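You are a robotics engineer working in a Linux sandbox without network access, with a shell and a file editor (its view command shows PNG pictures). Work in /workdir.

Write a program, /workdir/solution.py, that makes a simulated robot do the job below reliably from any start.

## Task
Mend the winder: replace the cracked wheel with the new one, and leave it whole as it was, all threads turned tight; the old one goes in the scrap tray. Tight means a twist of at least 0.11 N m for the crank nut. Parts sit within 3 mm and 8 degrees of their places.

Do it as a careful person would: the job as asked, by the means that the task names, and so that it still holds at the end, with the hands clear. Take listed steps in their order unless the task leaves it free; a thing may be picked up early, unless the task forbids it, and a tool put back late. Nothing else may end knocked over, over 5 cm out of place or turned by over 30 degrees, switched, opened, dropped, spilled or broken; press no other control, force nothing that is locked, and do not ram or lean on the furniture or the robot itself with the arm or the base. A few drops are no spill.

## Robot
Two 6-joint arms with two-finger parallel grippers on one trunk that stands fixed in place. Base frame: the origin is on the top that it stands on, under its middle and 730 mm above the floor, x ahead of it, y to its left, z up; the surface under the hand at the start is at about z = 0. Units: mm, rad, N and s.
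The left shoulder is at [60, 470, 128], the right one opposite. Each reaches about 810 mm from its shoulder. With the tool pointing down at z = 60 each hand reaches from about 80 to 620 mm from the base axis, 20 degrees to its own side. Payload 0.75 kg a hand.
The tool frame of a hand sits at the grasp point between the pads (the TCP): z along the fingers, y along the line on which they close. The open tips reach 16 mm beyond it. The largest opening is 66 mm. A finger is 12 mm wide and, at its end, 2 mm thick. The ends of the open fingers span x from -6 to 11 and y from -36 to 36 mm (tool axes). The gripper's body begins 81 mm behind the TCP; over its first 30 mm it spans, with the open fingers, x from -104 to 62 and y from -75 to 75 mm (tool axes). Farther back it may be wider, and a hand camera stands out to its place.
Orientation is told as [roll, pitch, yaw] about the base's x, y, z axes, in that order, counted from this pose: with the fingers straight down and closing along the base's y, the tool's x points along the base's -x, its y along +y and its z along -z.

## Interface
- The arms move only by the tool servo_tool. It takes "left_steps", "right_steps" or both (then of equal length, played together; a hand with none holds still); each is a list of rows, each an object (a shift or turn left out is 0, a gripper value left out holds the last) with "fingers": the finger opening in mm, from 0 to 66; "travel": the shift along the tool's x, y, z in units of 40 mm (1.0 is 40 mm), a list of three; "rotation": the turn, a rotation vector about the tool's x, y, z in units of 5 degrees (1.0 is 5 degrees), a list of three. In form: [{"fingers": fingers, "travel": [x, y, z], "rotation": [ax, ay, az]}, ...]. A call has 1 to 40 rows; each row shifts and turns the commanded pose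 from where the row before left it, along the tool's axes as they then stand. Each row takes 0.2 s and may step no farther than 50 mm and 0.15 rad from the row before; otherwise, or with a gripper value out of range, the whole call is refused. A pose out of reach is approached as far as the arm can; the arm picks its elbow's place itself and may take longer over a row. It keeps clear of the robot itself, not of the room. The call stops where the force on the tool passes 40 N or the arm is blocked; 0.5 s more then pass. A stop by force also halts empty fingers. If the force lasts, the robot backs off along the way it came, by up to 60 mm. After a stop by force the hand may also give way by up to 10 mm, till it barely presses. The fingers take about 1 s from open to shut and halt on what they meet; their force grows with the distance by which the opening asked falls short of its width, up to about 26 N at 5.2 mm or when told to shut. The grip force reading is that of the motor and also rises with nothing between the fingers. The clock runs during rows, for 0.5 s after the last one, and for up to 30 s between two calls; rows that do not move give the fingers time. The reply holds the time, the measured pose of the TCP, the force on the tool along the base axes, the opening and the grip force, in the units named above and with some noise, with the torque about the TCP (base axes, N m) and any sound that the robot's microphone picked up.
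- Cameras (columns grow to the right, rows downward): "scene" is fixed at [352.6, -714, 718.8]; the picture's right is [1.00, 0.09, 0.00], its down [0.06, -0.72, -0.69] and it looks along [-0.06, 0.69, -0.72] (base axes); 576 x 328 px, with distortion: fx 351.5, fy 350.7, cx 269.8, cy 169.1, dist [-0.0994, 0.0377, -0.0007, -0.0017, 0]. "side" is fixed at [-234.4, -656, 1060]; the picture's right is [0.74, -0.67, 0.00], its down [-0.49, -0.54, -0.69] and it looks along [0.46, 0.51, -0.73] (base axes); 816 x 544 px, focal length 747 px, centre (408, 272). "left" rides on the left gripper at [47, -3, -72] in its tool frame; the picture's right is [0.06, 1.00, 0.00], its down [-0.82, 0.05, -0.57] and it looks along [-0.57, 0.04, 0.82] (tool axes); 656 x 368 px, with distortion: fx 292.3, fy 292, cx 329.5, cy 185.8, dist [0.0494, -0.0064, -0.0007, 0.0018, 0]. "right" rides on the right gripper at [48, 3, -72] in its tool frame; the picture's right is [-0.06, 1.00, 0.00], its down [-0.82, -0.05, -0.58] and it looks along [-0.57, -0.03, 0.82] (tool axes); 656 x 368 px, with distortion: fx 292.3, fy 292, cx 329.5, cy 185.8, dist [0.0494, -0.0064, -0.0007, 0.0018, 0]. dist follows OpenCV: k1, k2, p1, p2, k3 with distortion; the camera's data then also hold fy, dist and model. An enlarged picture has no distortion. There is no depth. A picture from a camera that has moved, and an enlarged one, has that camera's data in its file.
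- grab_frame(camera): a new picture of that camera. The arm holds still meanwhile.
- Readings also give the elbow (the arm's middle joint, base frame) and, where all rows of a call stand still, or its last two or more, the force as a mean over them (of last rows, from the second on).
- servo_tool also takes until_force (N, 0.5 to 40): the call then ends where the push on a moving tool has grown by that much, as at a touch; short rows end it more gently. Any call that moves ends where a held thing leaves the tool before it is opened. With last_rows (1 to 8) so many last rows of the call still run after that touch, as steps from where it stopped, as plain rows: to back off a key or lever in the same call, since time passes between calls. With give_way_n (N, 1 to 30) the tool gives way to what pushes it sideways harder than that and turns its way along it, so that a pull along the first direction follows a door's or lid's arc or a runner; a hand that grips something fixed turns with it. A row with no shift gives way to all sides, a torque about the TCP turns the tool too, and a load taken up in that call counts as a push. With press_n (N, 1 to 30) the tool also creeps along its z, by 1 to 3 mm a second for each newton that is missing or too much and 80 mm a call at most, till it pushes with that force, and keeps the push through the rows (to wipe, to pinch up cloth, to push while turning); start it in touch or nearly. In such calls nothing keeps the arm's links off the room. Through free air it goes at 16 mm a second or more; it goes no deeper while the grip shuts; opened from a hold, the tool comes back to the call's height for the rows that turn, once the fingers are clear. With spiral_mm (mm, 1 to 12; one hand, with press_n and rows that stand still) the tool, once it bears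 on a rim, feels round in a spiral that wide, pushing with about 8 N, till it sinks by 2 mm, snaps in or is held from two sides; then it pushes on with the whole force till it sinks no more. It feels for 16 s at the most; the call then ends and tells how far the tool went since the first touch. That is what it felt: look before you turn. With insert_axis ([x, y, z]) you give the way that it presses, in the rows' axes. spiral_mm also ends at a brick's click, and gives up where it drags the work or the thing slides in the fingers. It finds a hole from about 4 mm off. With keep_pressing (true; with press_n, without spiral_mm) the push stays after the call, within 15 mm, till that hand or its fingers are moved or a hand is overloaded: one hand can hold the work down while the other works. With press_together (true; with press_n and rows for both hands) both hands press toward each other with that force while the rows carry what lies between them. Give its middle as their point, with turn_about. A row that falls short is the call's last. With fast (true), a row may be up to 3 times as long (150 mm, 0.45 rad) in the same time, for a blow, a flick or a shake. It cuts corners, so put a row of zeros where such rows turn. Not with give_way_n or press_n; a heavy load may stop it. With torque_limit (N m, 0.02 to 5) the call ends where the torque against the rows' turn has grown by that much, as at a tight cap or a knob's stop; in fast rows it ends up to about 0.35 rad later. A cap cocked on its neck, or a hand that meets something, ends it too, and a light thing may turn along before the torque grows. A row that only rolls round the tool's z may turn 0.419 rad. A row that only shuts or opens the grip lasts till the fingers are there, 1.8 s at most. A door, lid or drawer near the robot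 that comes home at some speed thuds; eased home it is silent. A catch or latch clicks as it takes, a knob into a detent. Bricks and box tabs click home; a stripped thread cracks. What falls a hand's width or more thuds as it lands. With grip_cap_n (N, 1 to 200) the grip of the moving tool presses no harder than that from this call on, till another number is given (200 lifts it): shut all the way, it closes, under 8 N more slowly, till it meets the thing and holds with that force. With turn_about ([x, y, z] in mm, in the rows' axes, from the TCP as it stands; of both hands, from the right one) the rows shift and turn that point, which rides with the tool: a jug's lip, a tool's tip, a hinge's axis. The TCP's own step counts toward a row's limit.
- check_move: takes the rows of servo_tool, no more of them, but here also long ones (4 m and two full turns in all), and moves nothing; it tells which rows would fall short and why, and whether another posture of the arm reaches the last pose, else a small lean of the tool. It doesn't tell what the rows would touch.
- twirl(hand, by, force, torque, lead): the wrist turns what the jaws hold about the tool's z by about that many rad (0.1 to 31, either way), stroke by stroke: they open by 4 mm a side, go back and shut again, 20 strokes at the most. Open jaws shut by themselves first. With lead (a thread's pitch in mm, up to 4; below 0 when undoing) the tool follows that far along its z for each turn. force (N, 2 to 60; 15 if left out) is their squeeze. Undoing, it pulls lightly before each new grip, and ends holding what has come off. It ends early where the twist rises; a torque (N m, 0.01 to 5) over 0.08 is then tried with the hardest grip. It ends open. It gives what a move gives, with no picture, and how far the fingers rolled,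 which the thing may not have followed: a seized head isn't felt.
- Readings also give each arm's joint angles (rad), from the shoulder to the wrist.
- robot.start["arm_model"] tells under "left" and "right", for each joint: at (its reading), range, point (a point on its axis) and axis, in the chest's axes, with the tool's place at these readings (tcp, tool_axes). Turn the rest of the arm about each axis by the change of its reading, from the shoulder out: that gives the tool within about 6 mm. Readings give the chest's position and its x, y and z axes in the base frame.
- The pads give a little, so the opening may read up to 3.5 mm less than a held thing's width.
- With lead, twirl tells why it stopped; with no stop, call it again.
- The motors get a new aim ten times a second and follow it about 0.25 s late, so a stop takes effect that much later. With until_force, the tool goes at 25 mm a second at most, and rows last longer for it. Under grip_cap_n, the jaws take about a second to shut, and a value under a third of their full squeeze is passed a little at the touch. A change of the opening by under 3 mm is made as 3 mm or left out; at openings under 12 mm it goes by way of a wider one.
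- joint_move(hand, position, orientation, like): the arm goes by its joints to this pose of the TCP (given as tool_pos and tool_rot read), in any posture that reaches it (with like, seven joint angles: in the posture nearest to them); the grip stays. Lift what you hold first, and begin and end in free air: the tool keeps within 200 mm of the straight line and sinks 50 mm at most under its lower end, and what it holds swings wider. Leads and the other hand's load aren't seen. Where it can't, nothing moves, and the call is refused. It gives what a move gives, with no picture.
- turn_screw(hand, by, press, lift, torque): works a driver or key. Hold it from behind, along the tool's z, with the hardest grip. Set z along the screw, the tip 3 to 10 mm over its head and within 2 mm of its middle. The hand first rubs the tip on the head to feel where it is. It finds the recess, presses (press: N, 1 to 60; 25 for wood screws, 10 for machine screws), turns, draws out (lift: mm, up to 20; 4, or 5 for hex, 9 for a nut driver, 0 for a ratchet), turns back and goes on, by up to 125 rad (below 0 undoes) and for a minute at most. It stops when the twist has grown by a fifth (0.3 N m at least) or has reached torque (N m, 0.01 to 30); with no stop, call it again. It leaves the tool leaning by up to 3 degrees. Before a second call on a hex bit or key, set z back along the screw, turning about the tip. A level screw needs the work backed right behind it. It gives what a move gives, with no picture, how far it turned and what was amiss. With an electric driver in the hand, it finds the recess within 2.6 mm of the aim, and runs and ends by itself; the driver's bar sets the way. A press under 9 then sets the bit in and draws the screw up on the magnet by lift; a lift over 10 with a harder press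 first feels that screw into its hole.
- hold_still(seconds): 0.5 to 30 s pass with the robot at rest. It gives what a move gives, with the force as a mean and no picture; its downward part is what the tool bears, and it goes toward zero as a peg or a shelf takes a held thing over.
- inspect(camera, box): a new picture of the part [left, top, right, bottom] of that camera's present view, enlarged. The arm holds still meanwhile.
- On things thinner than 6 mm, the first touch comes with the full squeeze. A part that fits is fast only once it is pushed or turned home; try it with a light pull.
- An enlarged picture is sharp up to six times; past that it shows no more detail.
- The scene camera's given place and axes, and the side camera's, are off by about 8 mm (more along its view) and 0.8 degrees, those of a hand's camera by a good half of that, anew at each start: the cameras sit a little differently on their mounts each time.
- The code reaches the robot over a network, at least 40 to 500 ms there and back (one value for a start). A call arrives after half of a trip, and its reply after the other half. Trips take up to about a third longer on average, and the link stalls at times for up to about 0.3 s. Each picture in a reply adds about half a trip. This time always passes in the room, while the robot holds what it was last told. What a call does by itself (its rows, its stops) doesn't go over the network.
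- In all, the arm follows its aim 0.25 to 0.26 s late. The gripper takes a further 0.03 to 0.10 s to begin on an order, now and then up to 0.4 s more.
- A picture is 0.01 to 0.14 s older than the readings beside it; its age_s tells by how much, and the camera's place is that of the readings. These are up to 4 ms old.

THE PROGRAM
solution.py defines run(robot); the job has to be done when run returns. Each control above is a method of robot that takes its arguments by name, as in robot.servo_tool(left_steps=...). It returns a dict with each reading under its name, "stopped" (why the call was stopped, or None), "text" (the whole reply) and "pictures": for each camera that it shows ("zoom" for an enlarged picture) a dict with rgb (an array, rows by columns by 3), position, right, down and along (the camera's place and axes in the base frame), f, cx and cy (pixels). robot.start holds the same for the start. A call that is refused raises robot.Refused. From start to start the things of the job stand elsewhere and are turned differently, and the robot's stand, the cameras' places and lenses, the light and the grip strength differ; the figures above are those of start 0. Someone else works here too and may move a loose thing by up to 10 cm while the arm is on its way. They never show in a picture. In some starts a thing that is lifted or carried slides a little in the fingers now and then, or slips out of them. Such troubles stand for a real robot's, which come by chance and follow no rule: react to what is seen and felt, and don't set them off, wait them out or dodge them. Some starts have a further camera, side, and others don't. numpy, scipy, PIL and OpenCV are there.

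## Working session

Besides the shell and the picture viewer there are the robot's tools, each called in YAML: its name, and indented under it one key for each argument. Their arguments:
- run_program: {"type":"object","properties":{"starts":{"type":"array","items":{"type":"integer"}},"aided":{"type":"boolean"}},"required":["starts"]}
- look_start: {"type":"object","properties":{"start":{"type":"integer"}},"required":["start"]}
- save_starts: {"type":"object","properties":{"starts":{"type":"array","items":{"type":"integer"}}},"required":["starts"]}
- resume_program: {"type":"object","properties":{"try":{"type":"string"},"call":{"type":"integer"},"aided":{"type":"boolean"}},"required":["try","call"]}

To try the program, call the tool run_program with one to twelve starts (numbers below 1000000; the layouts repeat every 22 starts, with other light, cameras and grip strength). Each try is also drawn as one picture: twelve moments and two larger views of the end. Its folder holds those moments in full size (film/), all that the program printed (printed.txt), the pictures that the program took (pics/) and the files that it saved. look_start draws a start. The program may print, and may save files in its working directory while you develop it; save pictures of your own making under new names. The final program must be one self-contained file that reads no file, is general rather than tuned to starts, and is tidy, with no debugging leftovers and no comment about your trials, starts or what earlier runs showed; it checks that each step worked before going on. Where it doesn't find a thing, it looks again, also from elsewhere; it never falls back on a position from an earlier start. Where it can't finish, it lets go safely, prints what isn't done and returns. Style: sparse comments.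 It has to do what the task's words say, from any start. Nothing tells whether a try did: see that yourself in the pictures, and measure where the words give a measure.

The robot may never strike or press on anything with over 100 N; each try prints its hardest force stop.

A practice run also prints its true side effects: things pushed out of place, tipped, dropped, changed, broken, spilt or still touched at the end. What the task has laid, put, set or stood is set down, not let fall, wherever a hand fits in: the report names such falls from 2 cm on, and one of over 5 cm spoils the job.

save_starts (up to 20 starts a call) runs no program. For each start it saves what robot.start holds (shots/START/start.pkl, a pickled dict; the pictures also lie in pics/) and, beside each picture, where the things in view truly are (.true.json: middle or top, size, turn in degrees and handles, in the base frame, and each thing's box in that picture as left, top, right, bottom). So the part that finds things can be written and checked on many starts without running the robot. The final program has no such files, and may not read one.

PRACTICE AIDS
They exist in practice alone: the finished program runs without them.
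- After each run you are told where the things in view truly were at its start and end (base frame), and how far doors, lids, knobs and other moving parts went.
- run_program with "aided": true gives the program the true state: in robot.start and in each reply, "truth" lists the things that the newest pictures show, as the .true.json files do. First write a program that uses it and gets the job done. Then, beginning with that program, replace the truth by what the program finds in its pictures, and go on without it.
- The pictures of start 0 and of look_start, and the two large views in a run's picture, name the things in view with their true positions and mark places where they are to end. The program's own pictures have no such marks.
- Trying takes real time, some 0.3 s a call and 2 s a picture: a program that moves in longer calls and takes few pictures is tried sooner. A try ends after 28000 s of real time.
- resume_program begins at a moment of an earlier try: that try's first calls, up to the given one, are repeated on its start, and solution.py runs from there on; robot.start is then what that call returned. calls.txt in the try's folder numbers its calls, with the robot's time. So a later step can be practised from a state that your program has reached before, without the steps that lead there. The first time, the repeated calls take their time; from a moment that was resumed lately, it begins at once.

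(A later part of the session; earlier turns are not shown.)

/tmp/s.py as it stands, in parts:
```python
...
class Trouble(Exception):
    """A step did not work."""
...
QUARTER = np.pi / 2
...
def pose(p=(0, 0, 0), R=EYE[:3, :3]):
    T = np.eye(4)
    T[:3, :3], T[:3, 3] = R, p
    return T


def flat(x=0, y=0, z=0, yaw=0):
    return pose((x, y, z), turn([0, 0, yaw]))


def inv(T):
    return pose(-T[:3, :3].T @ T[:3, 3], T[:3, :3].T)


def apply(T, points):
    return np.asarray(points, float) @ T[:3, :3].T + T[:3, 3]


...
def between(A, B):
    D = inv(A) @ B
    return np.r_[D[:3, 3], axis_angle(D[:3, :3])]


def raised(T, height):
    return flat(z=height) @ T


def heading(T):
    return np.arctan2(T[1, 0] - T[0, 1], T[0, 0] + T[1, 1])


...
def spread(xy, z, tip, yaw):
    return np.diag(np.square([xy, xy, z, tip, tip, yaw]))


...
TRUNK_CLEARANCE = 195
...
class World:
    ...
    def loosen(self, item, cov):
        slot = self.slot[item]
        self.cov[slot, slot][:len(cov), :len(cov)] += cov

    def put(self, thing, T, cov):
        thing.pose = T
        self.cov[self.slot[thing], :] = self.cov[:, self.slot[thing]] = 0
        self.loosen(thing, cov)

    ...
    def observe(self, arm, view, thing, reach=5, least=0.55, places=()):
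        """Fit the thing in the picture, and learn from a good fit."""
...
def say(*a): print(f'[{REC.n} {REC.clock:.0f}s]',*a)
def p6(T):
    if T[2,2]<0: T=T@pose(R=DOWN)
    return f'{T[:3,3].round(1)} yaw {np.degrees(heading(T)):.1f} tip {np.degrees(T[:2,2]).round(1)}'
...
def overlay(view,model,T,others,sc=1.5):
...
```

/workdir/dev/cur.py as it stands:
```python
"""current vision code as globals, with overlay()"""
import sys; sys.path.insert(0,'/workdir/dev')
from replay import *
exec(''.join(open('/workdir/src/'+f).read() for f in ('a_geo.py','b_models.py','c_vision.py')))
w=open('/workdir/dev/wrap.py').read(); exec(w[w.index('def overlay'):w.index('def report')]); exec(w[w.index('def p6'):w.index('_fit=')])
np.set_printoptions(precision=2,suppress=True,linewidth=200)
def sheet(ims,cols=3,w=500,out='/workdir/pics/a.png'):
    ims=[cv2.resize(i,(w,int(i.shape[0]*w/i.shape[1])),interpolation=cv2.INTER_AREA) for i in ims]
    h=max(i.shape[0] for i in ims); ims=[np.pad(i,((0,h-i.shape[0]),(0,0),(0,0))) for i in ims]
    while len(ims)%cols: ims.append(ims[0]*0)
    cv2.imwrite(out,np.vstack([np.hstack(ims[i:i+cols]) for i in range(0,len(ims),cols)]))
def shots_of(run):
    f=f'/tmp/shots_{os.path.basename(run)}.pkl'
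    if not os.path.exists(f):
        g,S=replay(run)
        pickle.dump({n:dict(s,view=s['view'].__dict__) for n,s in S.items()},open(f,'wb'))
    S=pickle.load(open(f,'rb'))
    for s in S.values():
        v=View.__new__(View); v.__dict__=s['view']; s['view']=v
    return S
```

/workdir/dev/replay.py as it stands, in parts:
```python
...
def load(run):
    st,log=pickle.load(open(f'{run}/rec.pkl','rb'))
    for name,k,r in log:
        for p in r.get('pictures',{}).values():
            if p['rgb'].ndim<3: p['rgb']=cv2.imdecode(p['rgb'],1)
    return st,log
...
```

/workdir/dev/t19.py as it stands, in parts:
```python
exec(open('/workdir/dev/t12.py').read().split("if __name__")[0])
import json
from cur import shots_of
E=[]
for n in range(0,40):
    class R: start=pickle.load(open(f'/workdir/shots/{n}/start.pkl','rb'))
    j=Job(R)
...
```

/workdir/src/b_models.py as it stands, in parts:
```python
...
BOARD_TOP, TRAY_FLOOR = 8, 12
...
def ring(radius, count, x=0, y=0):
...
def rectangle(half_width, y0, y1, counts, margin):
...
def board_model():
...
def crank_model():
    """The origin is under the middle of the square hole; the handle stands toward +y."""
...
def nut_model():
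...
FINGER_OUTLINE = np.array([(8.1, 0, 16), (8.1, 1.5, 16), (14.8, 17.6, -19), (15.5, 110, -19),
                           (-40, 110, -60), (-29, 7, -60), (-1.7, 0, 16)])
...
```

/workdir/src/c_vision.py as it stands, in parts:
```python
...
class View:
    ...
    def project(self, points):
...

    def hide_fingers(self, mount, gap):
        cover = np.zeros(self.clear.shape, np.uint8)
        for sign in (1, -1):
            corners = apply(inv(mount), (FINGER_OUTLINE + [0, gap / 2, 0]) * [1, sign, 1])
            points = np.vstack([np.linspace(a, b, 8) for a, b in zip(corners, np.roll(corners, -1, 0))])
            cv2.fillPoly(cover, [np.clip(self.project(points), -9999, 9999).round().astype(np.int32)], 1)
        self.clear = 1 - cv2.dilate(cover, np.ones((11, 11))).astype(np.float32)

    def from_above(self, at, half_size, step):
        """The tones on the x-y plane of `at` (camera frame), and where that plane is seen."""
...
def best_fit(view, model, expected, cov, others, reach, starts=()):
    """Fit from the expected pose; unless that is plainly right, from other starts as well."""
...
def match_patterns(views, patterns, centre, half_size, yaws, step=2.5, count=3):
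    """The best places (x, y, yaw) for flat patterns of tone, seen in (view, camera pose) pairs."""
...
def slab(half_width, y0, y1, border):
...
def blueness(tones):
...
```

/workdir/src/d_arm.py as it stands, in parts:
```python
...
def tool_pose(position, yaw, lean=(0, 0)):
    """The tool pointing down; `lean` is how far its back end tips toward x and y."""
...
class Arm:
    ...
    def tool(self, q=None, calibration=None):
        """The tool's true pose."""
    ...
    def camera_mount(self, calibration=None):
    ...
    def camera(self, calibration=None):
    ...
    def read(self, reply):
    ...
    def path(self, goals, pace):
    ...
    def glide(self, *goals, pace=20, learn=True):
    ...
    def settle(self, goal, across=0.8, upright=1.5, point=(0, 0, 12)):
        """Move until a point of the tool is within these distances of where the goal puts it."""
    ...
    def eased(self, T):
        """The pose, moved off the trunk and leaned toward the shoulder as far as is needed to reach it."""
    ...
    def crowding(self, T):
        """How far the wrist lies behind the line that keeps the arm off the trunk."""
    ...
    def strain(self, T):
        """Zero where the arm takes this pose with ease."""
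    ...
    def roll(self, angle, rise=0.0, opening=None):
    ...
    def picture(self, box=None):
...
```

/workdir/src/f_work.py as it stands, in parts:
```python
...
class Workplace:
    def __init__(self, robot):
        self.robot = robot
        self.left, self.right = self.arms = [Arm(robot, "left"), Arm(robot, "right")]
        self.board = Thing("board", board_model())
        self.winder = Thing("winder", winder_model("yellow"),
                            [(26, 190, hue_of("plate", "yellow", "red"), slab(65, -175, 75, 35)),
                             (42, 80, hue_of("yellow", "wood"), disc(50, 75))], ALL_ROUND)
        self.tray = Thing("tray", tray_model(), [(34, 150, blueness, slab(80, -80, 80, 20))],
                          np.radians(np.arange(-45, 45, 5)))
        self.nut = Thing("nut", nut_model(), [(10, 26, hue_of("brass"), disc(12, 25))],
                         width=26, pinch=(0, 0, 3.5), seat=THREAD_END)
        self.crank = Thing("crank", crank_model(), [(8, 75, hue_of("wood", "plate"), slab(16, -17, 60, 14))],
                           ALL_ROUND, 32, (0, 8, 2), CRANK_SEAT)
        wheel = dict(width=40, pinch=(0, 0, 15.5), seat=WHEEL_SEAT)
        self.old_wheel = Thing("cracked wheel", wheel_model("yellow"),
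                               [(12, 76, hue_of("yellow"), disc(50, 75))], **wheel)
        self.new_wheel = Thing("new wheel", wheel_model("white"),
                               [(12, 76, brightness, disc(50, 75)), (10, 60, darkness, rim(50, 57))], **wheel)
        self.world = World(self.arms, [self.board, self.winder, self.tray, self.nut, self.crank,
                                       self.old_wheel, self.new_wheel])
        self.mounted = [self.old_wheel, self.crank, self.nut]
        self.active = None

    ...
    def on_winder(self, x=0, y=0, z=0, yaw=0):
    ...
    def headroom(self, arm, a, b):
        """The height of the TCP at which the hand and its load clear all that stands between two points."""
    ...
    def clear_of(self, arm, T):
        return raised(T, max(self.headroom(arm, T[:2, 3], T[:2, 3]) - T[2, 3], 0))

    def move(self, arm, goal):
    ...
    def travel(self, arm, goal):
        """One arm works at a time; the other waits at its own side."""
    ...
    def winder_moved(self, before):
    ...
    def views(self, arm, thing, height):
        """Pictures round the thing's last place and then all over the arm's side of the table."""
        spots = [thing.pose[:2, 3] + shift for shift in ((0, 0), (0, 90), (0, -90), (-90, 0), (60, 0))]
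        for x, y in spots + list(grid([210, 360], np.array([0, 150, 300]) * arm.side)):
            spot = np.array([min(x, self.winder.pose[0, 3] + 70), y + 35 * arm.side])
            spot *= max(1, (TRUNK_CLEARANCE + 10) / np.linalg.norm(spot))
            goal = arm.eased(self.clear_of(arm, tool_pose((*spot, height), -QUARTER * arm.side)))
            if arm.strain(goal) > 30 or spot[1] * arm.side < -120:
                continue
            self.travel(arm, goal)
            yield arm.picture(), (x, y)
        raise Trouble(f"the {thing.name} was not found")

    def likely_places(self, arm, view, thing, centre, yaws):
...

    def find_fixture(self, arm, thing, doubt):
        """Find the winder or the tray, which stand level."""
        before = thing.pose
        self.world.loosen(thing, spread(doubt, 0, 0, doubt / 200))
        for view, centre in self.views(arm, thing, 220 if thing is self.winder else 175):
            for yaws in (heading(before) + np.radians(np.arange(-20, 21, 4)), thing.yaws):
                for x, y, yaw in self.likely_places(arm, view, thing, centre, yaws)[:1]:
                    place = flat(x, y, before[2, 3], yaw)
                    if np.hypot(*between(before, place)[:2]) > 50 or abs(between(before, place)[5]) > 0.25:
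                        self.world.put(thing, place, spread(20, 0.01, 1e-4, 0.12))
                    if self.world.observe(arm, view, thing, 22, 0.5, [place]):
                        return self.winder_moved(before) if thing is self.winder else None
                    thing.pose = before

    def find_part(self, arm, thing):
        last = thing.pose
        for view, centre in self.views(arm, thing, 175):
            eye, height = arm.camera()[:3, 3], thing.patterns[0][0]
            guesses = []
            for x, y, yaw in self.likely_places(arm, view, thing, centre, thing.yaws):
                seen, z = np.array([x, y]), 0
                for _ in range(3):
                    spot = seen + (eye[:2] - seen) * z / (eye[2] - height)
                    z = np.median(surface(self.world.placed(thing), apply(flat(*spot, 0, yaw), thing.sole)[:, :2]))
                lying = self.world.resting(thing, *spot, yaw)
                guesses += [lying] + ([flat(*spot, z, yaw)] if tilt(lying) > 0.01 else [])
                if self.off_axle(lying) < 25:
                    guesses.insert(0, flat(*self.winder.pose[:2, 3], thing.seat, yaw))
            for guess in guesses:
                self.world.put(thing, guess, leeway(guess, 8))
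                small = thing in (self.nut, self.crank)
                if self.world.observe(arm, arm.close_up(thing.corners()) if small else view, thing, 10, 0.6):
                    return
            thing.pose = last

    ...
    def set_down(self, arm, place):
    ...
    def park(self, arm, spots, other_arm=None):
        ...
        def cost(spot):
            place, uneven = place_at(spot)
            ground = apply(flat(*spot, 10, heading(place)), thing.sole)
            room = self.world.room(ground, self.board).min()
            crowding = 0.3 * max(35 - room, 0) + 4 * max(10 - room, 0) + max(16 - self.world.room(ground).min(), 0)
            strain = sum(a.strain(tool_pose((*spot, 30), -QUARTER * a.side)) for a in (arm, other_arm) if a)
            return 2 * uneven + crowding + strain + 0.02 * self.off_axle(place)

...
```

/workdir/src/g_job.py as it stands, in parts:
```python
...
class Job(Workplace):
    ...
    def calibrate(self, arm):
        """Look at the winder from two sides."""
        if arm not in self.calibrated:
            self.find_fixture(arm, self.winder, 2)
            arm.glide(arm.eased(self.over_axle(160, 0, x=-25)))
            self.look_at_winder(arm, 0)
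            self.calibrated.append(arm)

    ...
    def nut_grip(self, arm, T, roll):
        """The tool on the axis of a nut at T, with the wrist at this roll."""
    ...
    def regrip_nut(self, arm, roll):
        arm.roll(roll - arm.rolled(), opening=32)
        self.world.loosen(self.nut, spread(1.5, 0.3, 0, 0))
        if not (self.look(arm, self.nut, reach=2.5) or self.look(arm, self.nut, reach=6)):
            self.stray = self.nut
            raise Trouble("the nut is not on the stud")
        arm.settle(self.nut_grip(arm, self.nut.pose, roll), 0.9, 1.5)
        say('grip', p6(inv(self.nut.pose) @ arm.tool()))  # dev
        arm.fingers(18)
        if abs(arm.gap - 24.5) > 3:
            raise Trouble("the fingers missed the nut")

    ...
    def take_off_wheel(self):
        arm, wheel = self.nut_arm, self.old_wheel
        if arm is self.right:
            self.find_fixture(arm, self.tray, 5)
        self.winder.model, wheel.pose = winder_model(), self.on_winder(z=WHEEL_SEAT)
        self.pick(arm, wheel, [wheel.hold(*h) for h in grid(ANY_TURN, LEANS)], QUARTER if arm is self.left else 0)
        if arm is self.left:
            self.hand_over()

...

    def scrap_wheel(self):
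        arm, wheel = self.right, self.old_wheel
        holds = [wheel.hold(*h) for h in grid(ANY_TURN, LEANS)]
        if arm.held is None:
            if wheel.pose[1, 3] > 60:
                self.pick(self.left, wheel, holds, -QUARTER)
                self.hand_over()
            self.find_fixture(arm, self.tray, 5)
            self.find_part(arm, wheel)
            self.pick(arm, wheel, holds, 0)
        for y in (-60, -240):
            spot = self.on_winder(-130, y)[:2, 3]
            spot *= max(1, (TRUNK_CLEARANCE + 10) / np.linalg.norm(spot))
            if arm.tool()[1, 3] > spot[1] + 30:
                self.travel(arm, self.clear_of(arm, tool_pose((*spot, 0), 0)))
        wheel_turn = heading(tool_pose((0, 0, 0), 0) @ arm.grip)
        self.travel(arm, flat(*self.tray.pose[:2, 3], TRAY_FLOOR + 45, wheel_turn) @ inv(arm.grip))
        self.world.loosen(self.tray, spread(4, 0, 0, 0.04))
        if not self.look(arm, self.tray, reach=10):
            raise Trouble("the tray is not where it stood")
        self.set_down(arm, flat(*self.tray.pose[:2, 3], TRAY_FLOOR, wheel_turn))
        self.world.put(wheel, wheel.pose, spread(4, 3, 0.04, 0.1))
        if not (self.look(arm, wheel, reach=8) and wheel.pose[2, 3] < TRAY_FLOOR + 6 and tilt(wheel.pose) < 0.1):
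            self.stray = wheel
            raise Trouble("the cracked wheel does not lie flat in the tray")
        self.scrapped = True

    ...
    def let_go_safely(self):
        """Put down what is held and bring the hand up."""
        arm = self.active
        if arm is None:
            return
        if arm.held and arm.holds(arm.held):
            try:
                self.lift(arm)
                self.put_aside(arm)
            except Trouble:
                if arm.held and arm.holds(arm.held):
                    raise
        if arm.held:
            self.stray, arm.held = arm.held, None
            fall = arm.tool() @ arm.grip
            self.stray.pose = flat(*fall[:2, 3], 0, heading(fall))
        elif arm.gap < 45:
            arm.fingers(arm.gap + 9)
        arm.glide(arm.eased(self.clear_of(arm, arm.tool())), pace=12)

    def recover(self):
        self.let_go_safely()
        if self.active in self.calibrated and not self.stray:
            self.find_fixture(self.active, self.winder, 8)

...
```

View /workdir/pics/a.png

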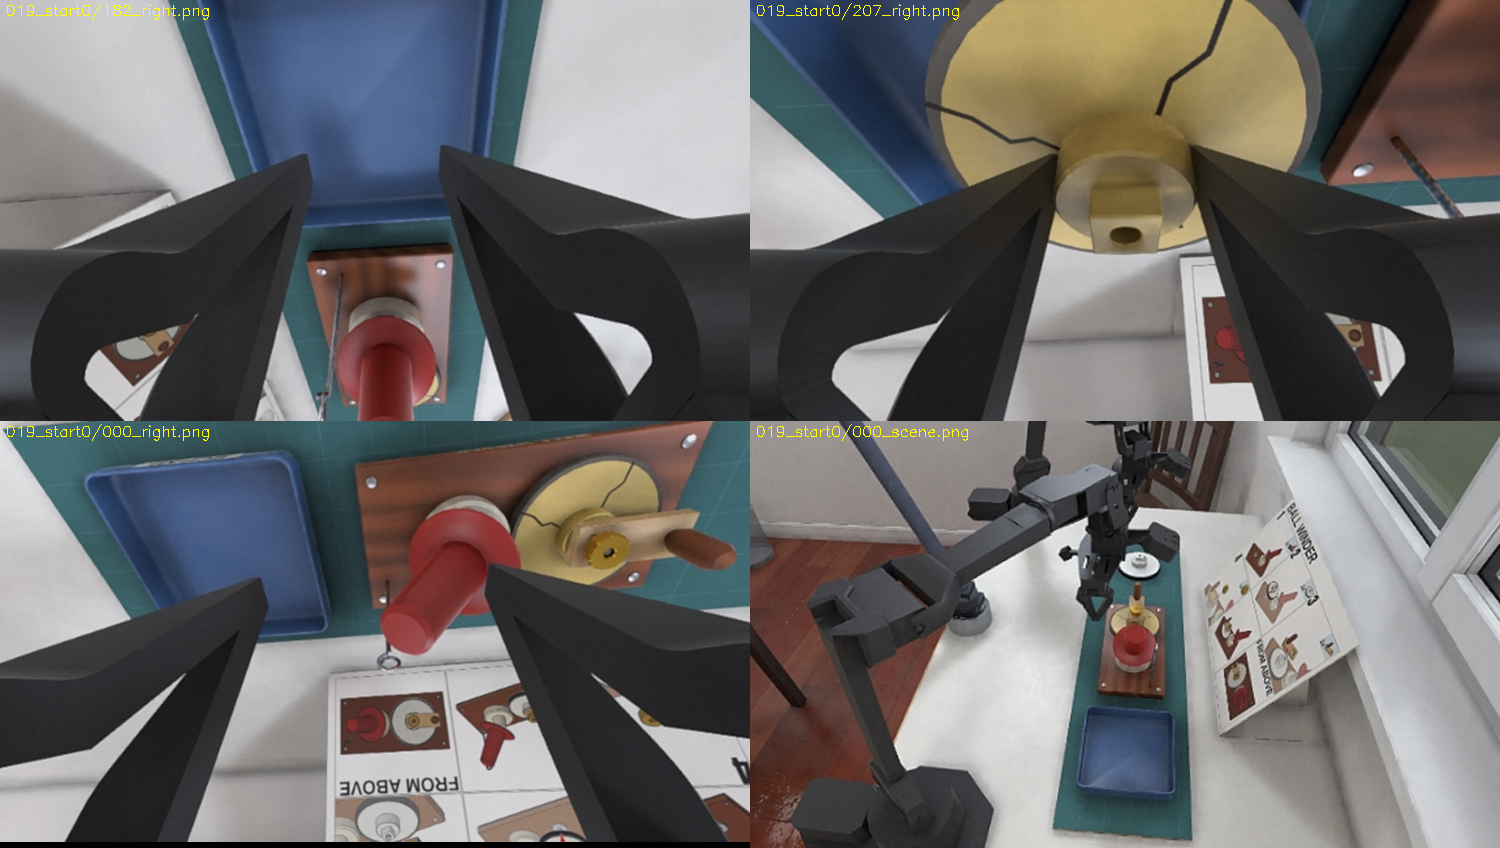

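```bash
cd /workdir && cat > dev/t20.py <<'EOF'
import sys; sys.path.insert(0,'/workdir/dev')
from cur import *
S=shots_of('/workdir/runs/019_start0')
pat=[(34,150,blueness,slab(80,-80,80,20))]
yaws=np.radians(np.arange(-45,45,5))
ims=[]
for ns in ([150],[173],[179],[150,173]):
    V=[(S[n]['view'],S[n]['cam']) for n in ns]
    for half in (10,40,130):
        print(ns,half,np.round(match_patterns(V,pat,(382,-310),half,yaws,2.5,2),2).tolist())
for n in (150,173):
    s=S[n]; t,seen,line=s['view'].from_above(inv(s['cam'])@flat(382,-310,34),160,1)
    f=blueness(t)*seen
    im=np.dstack([np.clip(128+127*f,0,255)]*3).astype(np.uint8)[::-1].copy()
    cv2.rectangle(im,(80,80),(240,240),(0,0,255),1); ims.append(im)
print(p6(S[173]['poses']['winder']), p6(S[173]['poses']['winder']@flat(0,-300)),p6(S[173]['tool']))
sheet(ims,2,500)
EOF
python3 dev/t20.py
```

```text
[150] 10 [[0.96, 377.0, -300.0, 0.0], [-9.0, 372.0, -320.0, -0.79]]
[150] 40 [[0.96, 377.0, -297.5, 0.0], [0.89, 374.5, -320.0, 0.61]]
[150] 130 [[0.96, 377.0, -297.5, 0.0], [0.89, 374.5, -320.0, 0.61]]
[173] 10 [[0.26, 384.5, -310.0, -0.61], [-9.0, 372.0, -320.0, -0.79]]
[173] 40 [[0.26, 384.5, -310.0, -0.61], [0.24, 407.0, -322.5, -0.52]]
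[173] 130 [[0.31, 512.0, -432.5, -0.35], [0.26, 384.5, -310.0, -0.61]]
[179] 10 [[0.26, 387.0, -312.5, -0.61], [-9.0, 372.0, -320.0, -0.79]]
[179] 40 [[0.26, 397.0, -315.0, -0.7], [0.23, 419.5, -327.5, -0.35]]
[179] 130 [[0.3, 512.0, -430.0, -0.26], [0.26, 397.0, -315.0, -0.7]]
[150, 173] 10 [[1.14, 382.0, -310.0, -0.61], [-9.0, 372.0, -320.0, -0.79]]
[150, 173] 40 [[1.14, 382.0, -310.0, -0.61], [0.97, 377.0, -332.5, 0.7]]
[150, 173] 130 [[1.14, 382.0, -310.0, -0.61], [0.97, 377.0, -332.5, 0.7]]
[375.9  -8.9   0. ] yaw 0.3 tip [-0.  0.] [ 377.5 -308.9    0. ] yaw 0.3 tip [-0.  0.] [ 371.1 -285.6   87.4] yaw 0.1 tip [-16.7   0. ]
```

View /workdir/pics/a.png

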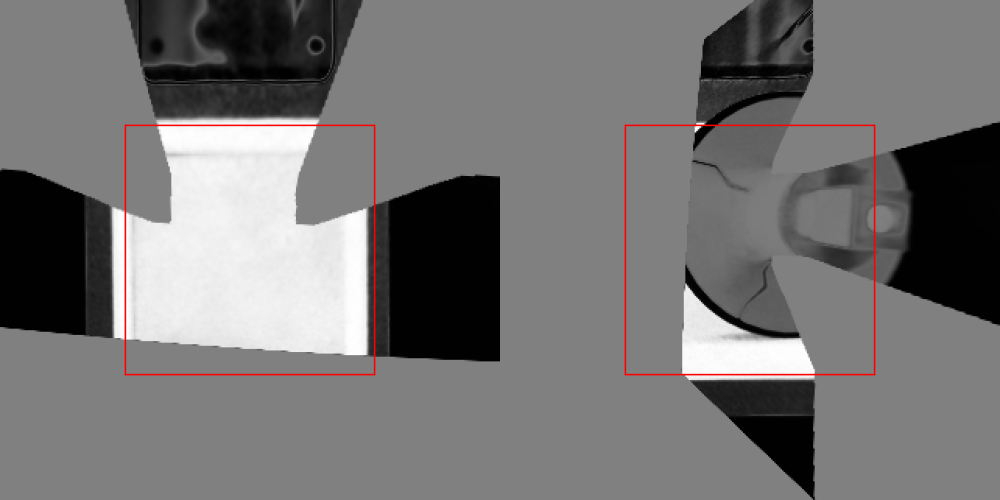

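```bash
cd /workdir && cat > dev/t21.py <<'EOF'
exec(open('/workdir/dev/t12.py').read().split("if __name__")[0])
import json
E=[];ims=[]
for n in range(0,40):
    class R: start=pickle.load(open(f'/workdir/shots/{n}/start.pkl','rb'))
    j=Job(R)
    tr=json.load(open(glob.glob(f'/workdir/shots/{n}/pics/*scene*.true.json')[0]))
    T={t['name']:t for t in tr['things']}
    p=np.array(T['scrap tray']['centre'])[:2]
    W=flat(p[0],p[1]+300)
    scene=View(R.start['pictures']['scene'])
    board=(board_model(),W)
    exp=inv(scene.told)@W
    others=[(board_model(),exp),(crank_model(),exp@flat(z=58)),(nut_model(),exp@flat(z=69))]
    pl=match_patterns([(scene,scene.told)],j.winder.patterns,W[:2,3],50,np.radians([-4,-2,0,2,4]),2.5,1)[0]
    fit=best_fit(scene,j.winder.model,exp,spread(15,8,0.014,0.03),others,15,[inv(scene.told)@flat(pl[1],pl[2],0,pl[3])])
    cam=W@inv(fit.pose)
    s,x,y,yaw=match_patterns([(scene,cam)],j.tray.patterns,p,150,j.tray.yaws,2.5,1)[0]
    s0,x0,y0,yaw0=match_patterns([(scene,scene.told)],j.tray.patterns,p,150,j.tray.yaws,2.5,1)[0]
    print(n,scene.told[:3,3].round(),scene.focal[0],'fit',fit.count,round(fit.share,2),'| tray',round(s,2),x-p[0],y-p[1],np.degrees(yaw).round(),'| raw',x0-p[0],y0-p[1],'| pat diff',x0-pl[1],y0-pl[2]+300)
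    if n%5==0: ims.append(overlay(scene,j.winder.model,fit.pose,others,2))
from cur import sheet
sheet(ims,2,800)
EOF
python3 dev/t21.py
```

```text
0 [ 353. -714.  719.] 351.5 fit 250 0.82 | tray 1.46 0.0 -2.5 0.0 | raw -10.0 5.0 | pat diff -2.5 -7.5
1 [-200.  510.  667.] 389.2 fit 263 0.89 | tray 1.11 0.0 -12.5 0.0 | raw -12.5 0.0 | pat diff -2.5 -7.5
2 [ 449. -628.  693.] 356.4 fit 249 0.83 | tray 1.55 0.0 0.0 0.0 | raw 10.0 -5.0 | pat diff 0.0 -2.5
3 [ 710. -362.  829.] 352.6 fit 266 0.85 | tray 1.64 2.5 0.0 0.0 | raw 2.5 0.0 | pat diff 7.5 0.0
4 [ -94. -512.  658.] 425.9 fit 178 0.67 | tray 0.18 -150.0 -150.0 -20.0 | raw -150.0 -150.0 | pat diff -147.5 -190.0
5 [439. 696. 599.] 405.3 fit 317 0.86 | tray 0.93 -2.5 -2.5 0.0 | raw -2.5 20.0 | pat diff -2.5 5.0
6 [-253.  589.  456.] 413.6 fit 212 0.62 | tray 1.02 -5.0 5.0 0.0 | raw 7.5 -20.0 | pat diff 15.0 -22.5
7 [-176.  489.  704.] 381.7 fit 285 0.92 | tray 1.03 0.0 -20.0 0.0 | raw -20.0 -10.0 | pat diff -2.5 -15.0
8 [-369. -584. 1003.] 425.9 fit 210 0.7 | tray 0.17 7.5 60.0 -35.0 | raw -5.0 75.0 | pat diff 12.5 60.0
9 [ 701. -562.  639.] 356.8 fit 237 0.81 | tray 1.66 2.5 -2.5 0.0 | raw 10.0 -27.5 | pat diff -5.0 5.0
10 [-260. -491.  640.] 425.9 fit 227 0.85 | tray 0.35 25.0 27.5 -20.0 | raw 17.5 35.0 | pat diff 32.5 27.5
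11 [ -44. -459.  821.] 425.9 fit 259 0.89 | tray 0.22 -150.0 -150.0 -40.0 | raw -150.0 -150.0 | pat diff -137.5 -172.5
12 [-100. -507. 1160.] 425.9 fit 182 0.64 | tray 0.99 17.5 -2.5 5.0 | raw 0.0 0.0 | pat diff 27.5 -7.5
13 [-313. -510. 1003.] 425.9 fit 220 0.72 | tray 0.15 15.0 -112.5 0.0 | raw 17.5 -100.0 | pat diff 20.0 -120.0
14 [593. 637. 749.] 379.1 fit 330 0.91 | tray 1.25 0.0 -5.0 0.0 | raw 0.0 -10.0 | pat diff -2.5 -10.0
15 [ 420. -691.  741.] 348.1 fit 254 0.82 | tray 1.45 0.0 -2.5 0.0 | raw 5.0 12.5 | pat diff -5.0 -20.0
16 [-82. 385. 811.] 425.9 fit 333 0.89 | tray 1.36 -2.5 2.5 0.0 | raw 10.0 7.5 | pat diff 2.5 5.0
17 [-202. -685. 1072.] 425.9 fit 233 0.74 | tray 0.61 7.5 -37.5 -30.0 | raw 22.5 -30.0 | pat diff 5.0 -50.0
18 [ 674. -496.  761.] 346.6 fit 260 0.83 | tray 1.57 2.5 -2.5 0.0 | raw -5.0 -2.5 | pat diff 0.0 -5.0
19 [ 588. -791.  947.] 425.9 fit 221 0.75 | tray 1.31 2.5 -5.0 0.0 | raw 12.5 -12.5 | pat diff -2.5 -5.0
20 [590. 563. 808.] 350.3 fit 313 0.85 | tray 0.78 5.0 -25.0 0.0 | raw 2.5 -45.0 | pat diff 5.0 -35.0
21 [ -2. 905. 956.] 425.9 fit 229 0.68 | tray 0.5 -60.0 -22.5 0.0 | raw -67.5 -5.0 | pat diff -60.0 -25.0
22 [ 702. -480.  822.] 340.4 fit 269 0.86 | tray 1.53 2.5 -2.5 0.0 | raw 0.0 2.5 | pat diff -2.5 -2.5
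23 [-98. 423. 820.] 378.9 fit 312 0.84 | tray 1.32 0.0 2.5 0.0 | raw 22.5 -2.5 | pat diff 7.5 0.0
24 [ -60. -619. 1123.] 425.9 fit 159 0.48 | tray 1.37 2.5 -5.0 0.0 | raw 15.0 -2.5 | pat diff 5.0 -20.0
25 [ 461. -615.  701.] 338.6 fit 238 0.8 | tray 1.31 0.0 -2.5 0.0 | raw 2.5 0.0 | pat diff -10.0 -15.0
26 [-157.  470.  782.] 425.9 fit 305 0.88 | tray 1.11 -5.0 2.5 0.0 | raw -2.5 -25.0 | pat diff 0.0 -10.0
27 [-270. -645. 1061.] 425.9 fit 239 0.78 | tray 0.26 30.0 -90.0 30.0 | raw 37.5 -70.0 | pat diff 40.0 -90.0
28 [675. 305. 835.] 375.7 fit 313 0.94 | tray 1.48 2.5 2.5 0.0 | raw 12.5 10.0 | pat diff 2.5 10.0
29 [-209. -577. 1138.] 425.9 fit 186 0.64 | tray 0.42 15.0 -15.0 0.0 | raw 2.5 7.5 | pat diff 17.5 -27.5
30 [-235. -488.  645.] 425.9 fit 236 0.86 | tray 0.78 -2.5 2.5 0.0 | raw -30.0 -10.0 | pat diff 2.5 7.5
31 [ 462. -460.  856.] 325.7 fit 266 0.82 | tray 1.59 0.0 -2.5 0.0 | raw 27.5 15.0 | pat diff -2.5 -5.0
32 [-214. -751.  994.] 425.9 fit 174 0.56 | tray 1.24 2.5 -10.0 0.0 | raw 7.5 -10.0 | pat diff 7.5 -25.0
33 [-250.  422.  662.] 425.9 fit 285 0.82 | tray 1.05 0.0 -20.0 0.0 | raw 42.5 -40.0 | pat diff 10.0 -32.5
34 [ 127. -658.  620.] 425.9 fit 206 0.82 | tray 1.45 0.0 -2.5 0.0 | raw 12.5 7.5 | pat diff -2.5 -42.5
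35 [-144. -794. 1091.] 425.9 fit 245 0.77 | tray 0.97 7.5 5.0 0.0 | raw 22.5 15.0 | pat diff 7.5 -17.5
36 [-198. -601. 1037.] 425.9 fit 252 0.78 | tray 0.44 12.5 -65.0 0.0 | raw 30.0 -62.5 | pat diff 15.0 -77.5
37 [  -5. -612.  740.] 425.9 fit 85 0.34 | tray 0.2 -150.0 -110.0 -30.0 | raw -150.0 -140.0 | pat diff -127.5 -122.5
38 [-388. -728.  856.] 425.9 fit 228 0.82 | tray 0.61 -27.5 65.0 -40.0 | raw -27.5 72.5 | pat diff -20.0 62.5
39 [-110. -674. 1125.] 425.9 fit 153 0.54 | tray 1.05 12.5 -7.5 0.0 | raw 0.0 10.0 | pat diff 17.5 -30.0
```

View /workdir/pics/a.png

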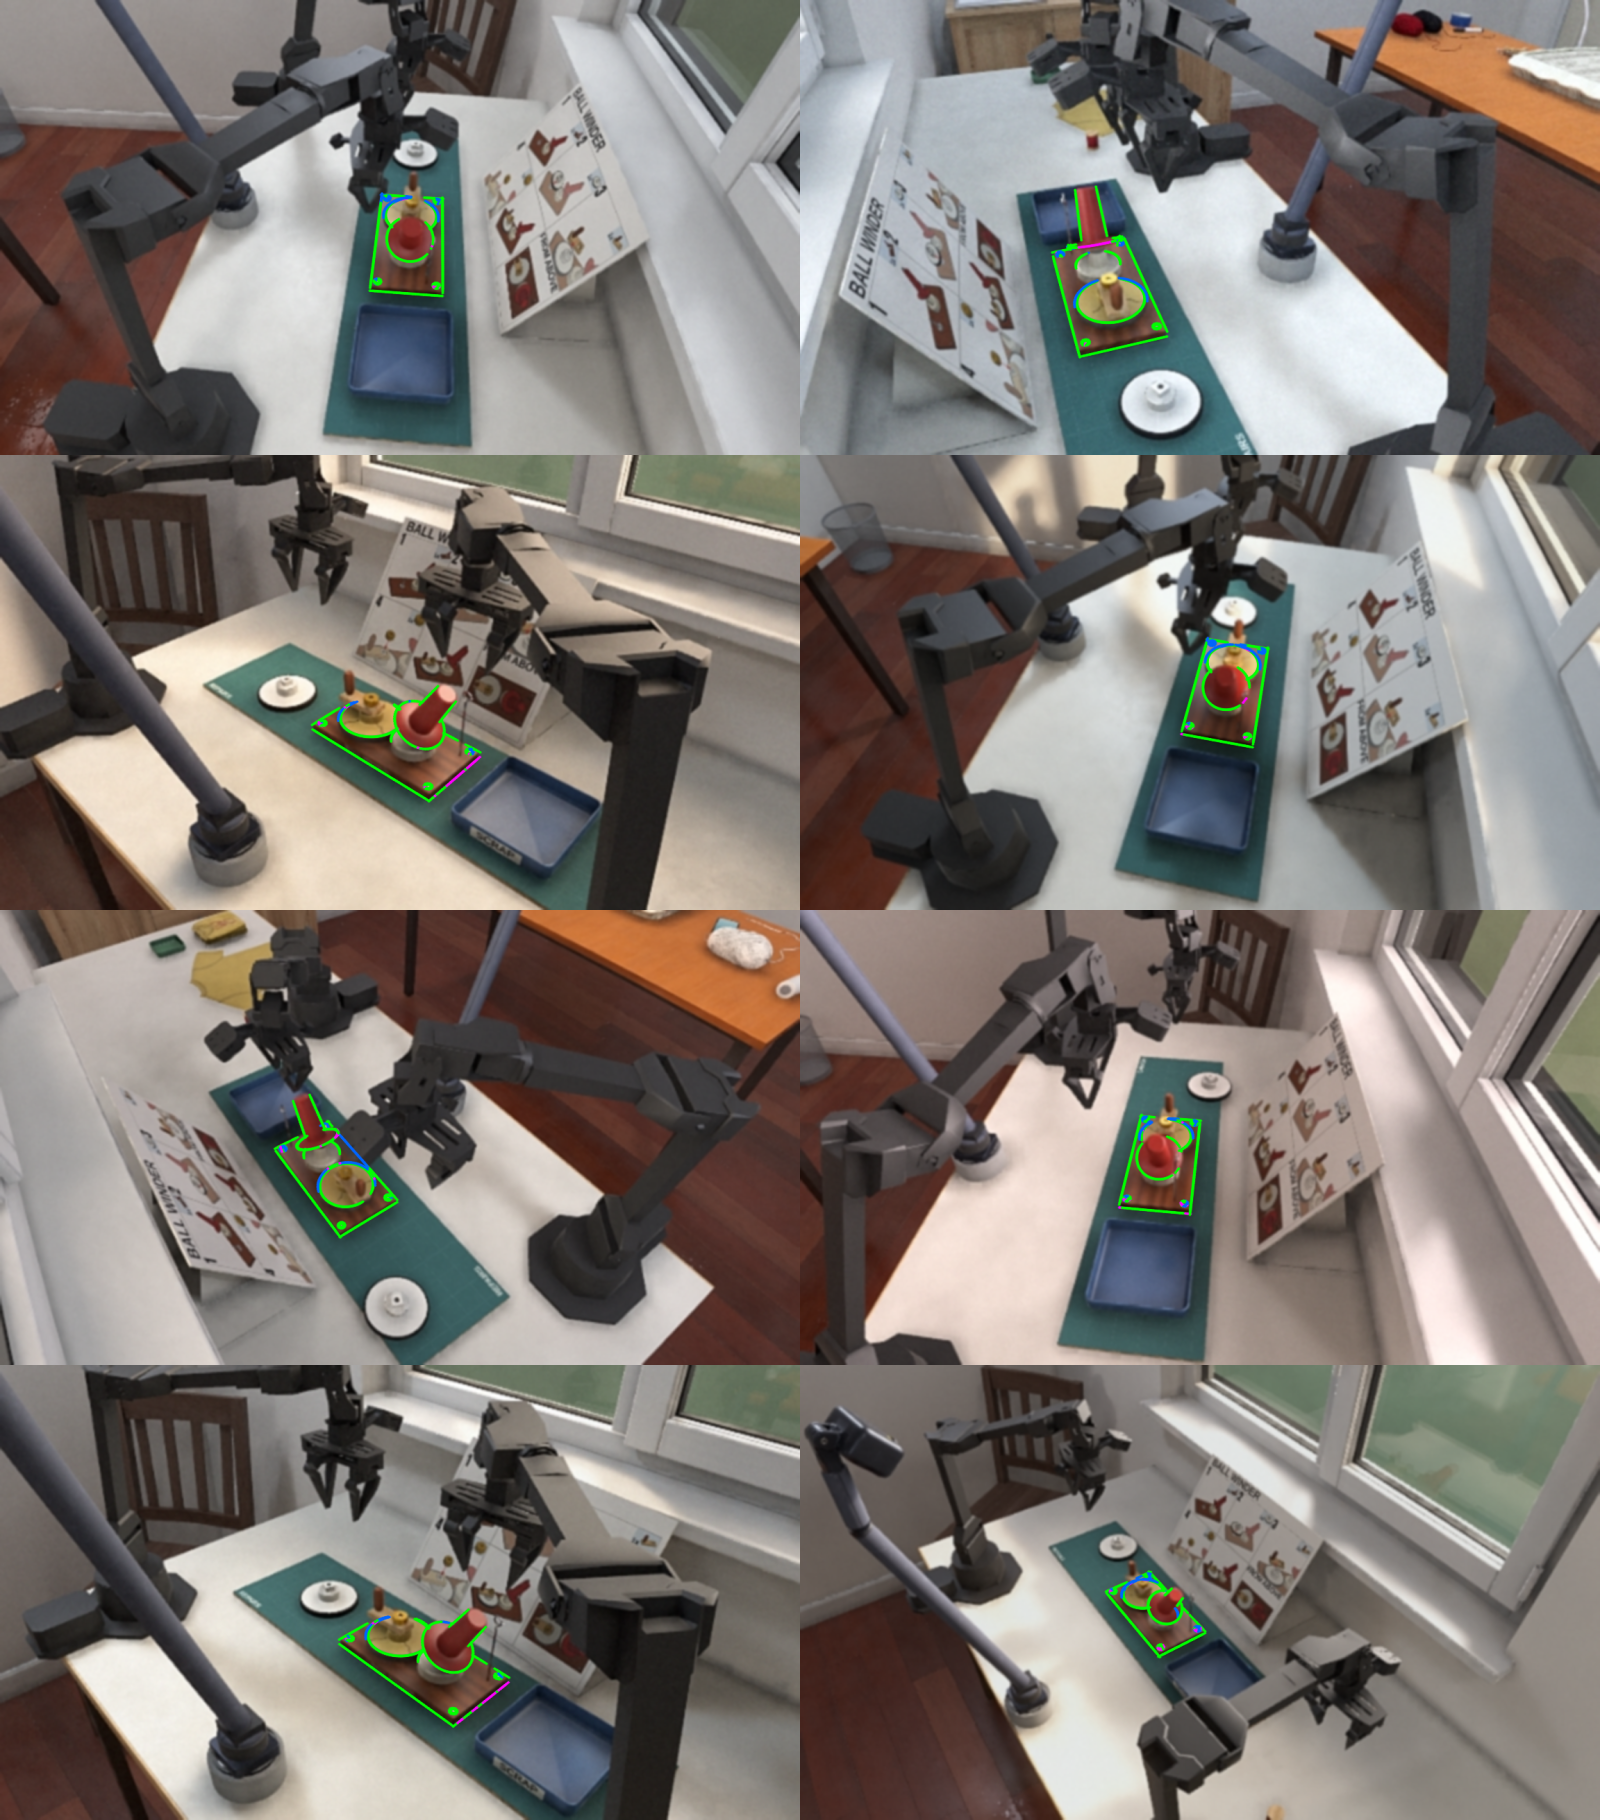

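```bash
cd /workdir && python3 - <<'EOF'
import re
def sub(f,a,b,n=1):
    s=open(f).read(); assert s.count(a)>=1,(f,a); open(f,'w').write(s.replace(a,b) if n==0 else s.replace(a,b,n))
C,F,G,D='src/c_vision.py','src/f_work.py','src/g_job.py','src/d_arm.py'
sub(C,'''    def hide_fingers(self, mount, gap):
        cover = np.zeros(self.clear.shape, np.uint8)
        for sign in (1, -1):
            corners = apply(inv(mount), (FINGER_OUTLINE + [0, gap / 2, 0]) * [1, sign, 1])
            points = np.vstack([np.linspace(a, b, 8) for a, b in zip(corners, np.roll(corners, -1, 0))])
            cv2.fillPoly(cover, [np.clip(self.project(points), -9999, 9999).round().astype(np.int32)], 1)
        self.clear = 1 - cv2.dilate(cover, np.ones((11, 11))).astype(np.float32)
''','''    def hide(self, corners):
        points = np.vstack([np.linspace(a, b, 8) for a, b in zip(corners, np.roll(corners, -1, 0))])
        cover = np.zeros(self.clear.shape, np.uint8)
        cv2.fillPoly(cover, [np.clip(self.project(points), -9999, 9999).round().astype(np.int32)], 1)
        self.clear *= 1 - cv2.dilate(cover, np.ones((11, 11)))

    def hide_fingers(self, mount, gap):
        for sign in (1, -1):
            self.hide(apply(inv(mount), (FINGER_OUTLINE + [0, gap / 2, 0]) * [1, sign, 1]))
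''')
sub(F,'slab(80, -80, 80, 20))]','slab(81, -81, 81, 0))]')
sub(F,'''        return raised(T, max(self.headroom(arm, T[:2, 3], T[:2, 3]) - T[2, 3], 0))
''','''        """The pose, raised over what stands there and made reachable."""
        T = flat(x=arm.crowding(T)) @ T
        return arm.eased(raised(T, max(self.headroom(arm, T[:2, 3], T[:2, 3]) - T[2, 3], 0)))
''')
sub(F,'''            spot = np.array([min(x, self.winder.pose[0, 3] + 70), y + 35 * arm.side])
            spot *= max(1, (TRUNK_CLEARANCE + 10) / np.linalg.norm(spot))
            goal = arm.eased(self.clear_of(arm, tool_pose((*spot, height), -QUARTER * arm.side)))
''','''            spot = min(x, self.winder.pose[0, 3] + 70), y + 35 * arm.side
            goal = self.clear_of(arm, tool_pose((*spot, height), -QUARTER * arm.side))
''')
s=open(F).read()
a=s.index('    def find_fixture'); b=s.index('    def find_part')
s=s[:a]+'''    def find_winder(self, arm, doubt):
        winder, before = self.winder, self.winder.pose
        self.world.loosen(winder, spread(doubt, 0, 0, doubt / 200))
        for view, centre in self.views(arm, winder, 220):
            for yaws in (heading(before) + np.radians(np.arange(-20, 21, 4)), winder.yaws):
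                for x, y, yaw in self.likely_places(arm, view, winder, centre, yaws)[:1]:
                    place = flat(x, y, before[2, 3], yaw)
                    if np.hypot(*between(before, place)[:2]) > 50 or abs(between(before, place)[5]) > 0.25:
                        self.world.put(winder, place, spread(20, 0.01, 1e-4, 0.12))
                    if self.world.observe(arm, view, winder, 22, 0.5, [place]):
                        return self.winder_moved(before)
                    winder.pose = before

    def find_tray(self, arm):
        for view, centre in self.views(arm, self.tray, 185):
            for x, y, yaw in self.likely_places(arm, view, self.tray, centre, self.tray.yaws):
                self.tray.pose = flat(x, y, BOARD_TOP, yaw)
                return

'''+s[b:]
s=s.replace('''            strain = sum(a.strain(tool_pose((*spot, 30), -QUARTER * a.side)) for a in (arm, other_arm) if a)
''','''            strain = arm.strain(place @ inv(arm.grip)) + arm.strain(raised(place, 60) @ inv(arm.grip))
            if other_arm:
                strain += 0.3 * other_arm.strain(tool_pose((*spot, 30), 0))
''')
open(F,'w').write(s)
sub(G,'self.find_fixture(arm, self.winder, 2)','self.find_winder(arm, 2)')
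sub(G,'self.find_fixture(self.active, self.winder, 8)','self.find_winder(self.active, 8)')
sub(G,'self.find_fixture(arm, self.tray, 5)','self.find_tray(arm)',0)
sub(G,'arm.glide(arm.eased(self.clear_of(arm, arm.tool())), pace=12)','arm.glide(self.clear_of(arm, arm.tool()), pace=12)')
sub(G,'arm.settle(self.nut_grip(arm, self.nut.pose, roll), 0.9, 1.5)','arm.settle(self.nut_grip(arm, self.nut.pose, roll), 1.1, 2.2)')
s=open(G).read()
a=s.index('        for y in (-60, -240):'); b=s.index('        self.world.put(wheel, wheel.pose, spread(4, 3')
s=s[:a]+'''        yaw = heading(tool_pose((0, 0, 0), 0) @ arm.grip)
        for y in (-60, -240):
            spot = self.on_winder(-130, y)[:2, 3]
            if arm.tool()[1, 3] > spot[1] + 30:
                self.travel(arm, self.clear_of(arm, flat(*spot, 0, yaw) @ inv(arm.grip)))
        self.check_tray(arm, yaw)
        self.set_down(arm, flat(*self.tray.pose[:2, 3], TRAY_FLOOR, yaw))
'''+s[b:]
s=s.replace('''    def scrap_wheel(self):
''','''    def check_tray(self, arm, yaw):
        """Look past the held wheel, from over the tray and from beside it, until the tray is where it is thought to be."""
        tray = self.tray
        for _ in range(4):
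            views = []
            for shift in ((0, 0), (-55, -55)):
                self.travel(arm, flat(*(tray.pose[:2, 3] + shift), TRAY_FLOOR + 50, yaw) @ inv(arm.grip))
                view = arm.picture()
                view.hide(apply(inv(arm.camera_mount()) @ arm.grip, np.c_[ring(57, 24)[0], np.full(24, 8)]))
                views.append((view, arm.camera()))
            near, far = [match_patterns(views, tray.patterns, tray.pose[:2, 3], reach, tray.yaws)[0] for reach in (12, 160)]
            say('tray', np.round(near, 3), np.round(far, 3), p6(tray.pose))  # dev
            if far[0] < 0.04:
                break
            score, x, y, turned = near if near[0] > far[0] - 0.025 else far
            tray.pose = flat(x, y, BOARD_TOP, turned)
            if score == near[0]:
                return
        raise Trouble("the tray is not where it stood")

    def scrap_wheel(self):
''')
open(G,'w').write(s)
EOF
grep -n "TRUNK_CLEAR\|find_fixture" src/*.py; python3 dev/t19.py | awk 'NR%1==0' | head -42
sed -i 's/slab(80,-80,80,20)/slab(81,-81,81,0)/' dev/t20.py; python3 dev/t20.py
```

```text
[[  -7.      5.      5.     -7.      5.      1.37]
 [  -7.      5.     -5.     -7.      5.      1.16]
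 [   8.     -5.     -5.     -2.     15.      1.23]
 [   3.      0.      5.     -7.      5.      1.55]
 [-457.     -5.    -35.     -2.      0.      0.  ]
 [  -2.     15.      5.      3.     15.      1.12]
 [   3.    -10.      0.      3.     -5.      1.2 ]
 [ -22.     20.     -5.     18.     15.      1.28]
 [-392.   -140.     40.      8.     25.      0.  ]
 [   8.    -25.     -5.    -12.     10.      0.78]
 [  -7.    -30.      5.     -2.      0.      0.09]
 [-422.    -65.     20.     18.     20.      0.  ]
 [   3.    -20.     15.    -22.    -10.      0.47]
 [-442.   -215.    -20.    -32.     10.      0.  ]
 [   3.     -5.     -5.     -2.     -5.      1.24]
 [   8.      5.     -5.     -7.     -5.      1.02]
 [   3.      0.     -5.      8.     -5.      0.88]
 [   3.     -5.      5.     13.      5.      0.13]
 [  -7.      5.      5.     -2.      5.      1.4 ]
 [   8.     -5.      5.     -2.     15.      0.79]
 [  -2.     -5.      5.      3.      0.      0.31]
 [-482.    710.     25.     -2.      0.      0.  ]
 [  -2.      0.      5.     -7.      5.      1.34]
 [  18.      0.     -5.     18.      0.      0.89]
 [  13.      0.      5.      8.     15.      1.22]
 [  -2.      0.     -5.      8.      0.      1.03]
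 [  -2.    -15.      0.     -7.    -15.      1.2 ]
 [-432.   -130.    -20.      3.     15.      0.  ]
 [  13.      0.      5.      8.     -5.      1.22]
 [ -12.     10.     -5.     -7.     10.      0.04]
 [ -12.    -15.     -5.      8.     15.      0.31]
 [  13.     15.     -5.     -7.     10.      0.93]
 [   3.    -15.     -5.      3.     -5.      0.85]
 [  38.      5.      5.     28.      5.      1.18]
 [  13.      0.      5.    -12.    -15.      1.05]
 [  28.     15.     10.     13.      5.      0.29]
 [  18.      0.     -5.     18.     10.      0.06]
 [   8.      0.     -5.    -12.    -10.      0.09]
 [ -27.      5.     -5.     -2.      5.      0.2 ]
 [   3.      0.      5.      8.      5.      0.81]]
[150] 10 [[0.63, 374.5, -307.5, 0.0], [-9.0, 372.0, -320.0, -0.79]]
[150] 40 [[0.63, 374.5, -307.5, 0.0], [0.56, 374.5, -330.0, 0.0]]
[150] 130 [[0.63, 374.5, -307.5, 0.0], [0.56, 374.5, -330.0, 0.0]]
[173] 10 [[0.01, 372.0, -315.0, 0.09], [-9.0, 372.0, -320.0, -0.79]]
[173] 40 [[0.03, 342.0, -312.5, 0.0], [0.02, 342.0, -335.0, 0.44]]
[173] 130 [[0.06, 279.5, -387.5, -0.7], [0.05, 292.0, -410.0, -0.44]]
[179] 10 [[0.0, 372.0, -312.5, 0.0], [-9.0, 372.0, -320.0, -0.79]]
[179] 40 [[0.02, 342.0, -317.5, 0.09], [0.01, 342.0, -340.0, 0.44]]
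[179] 130 [[0.05, 279.5, -387.5, -0.7], [0.05, 292.0, -410.0, -0.44]]
[150, 173] 10 [[0.62, 374.5, -310.0, 0.0], [-9.0, 372.0, -320.0, -0.79]]
[150, 173] 40 [[0.62, 374.5, -310.0, 0.0], [0.53, 374.5, -332.5, 0.09]]
[150, 173] 130 [[0.62, 374.5, -310.0, 0.0], [0.53, 374.5, -332.5, 0.09]]
[375.9  -8.9   0. ] yaw 0.3 tip [-0.  0.] [ 377.5 -308.9    0. ] yaw 0.3 tip [-0.  0.] [ 371.1 -285.6   87.4] yaw 0.1 tip [-16.7   0. ]
```

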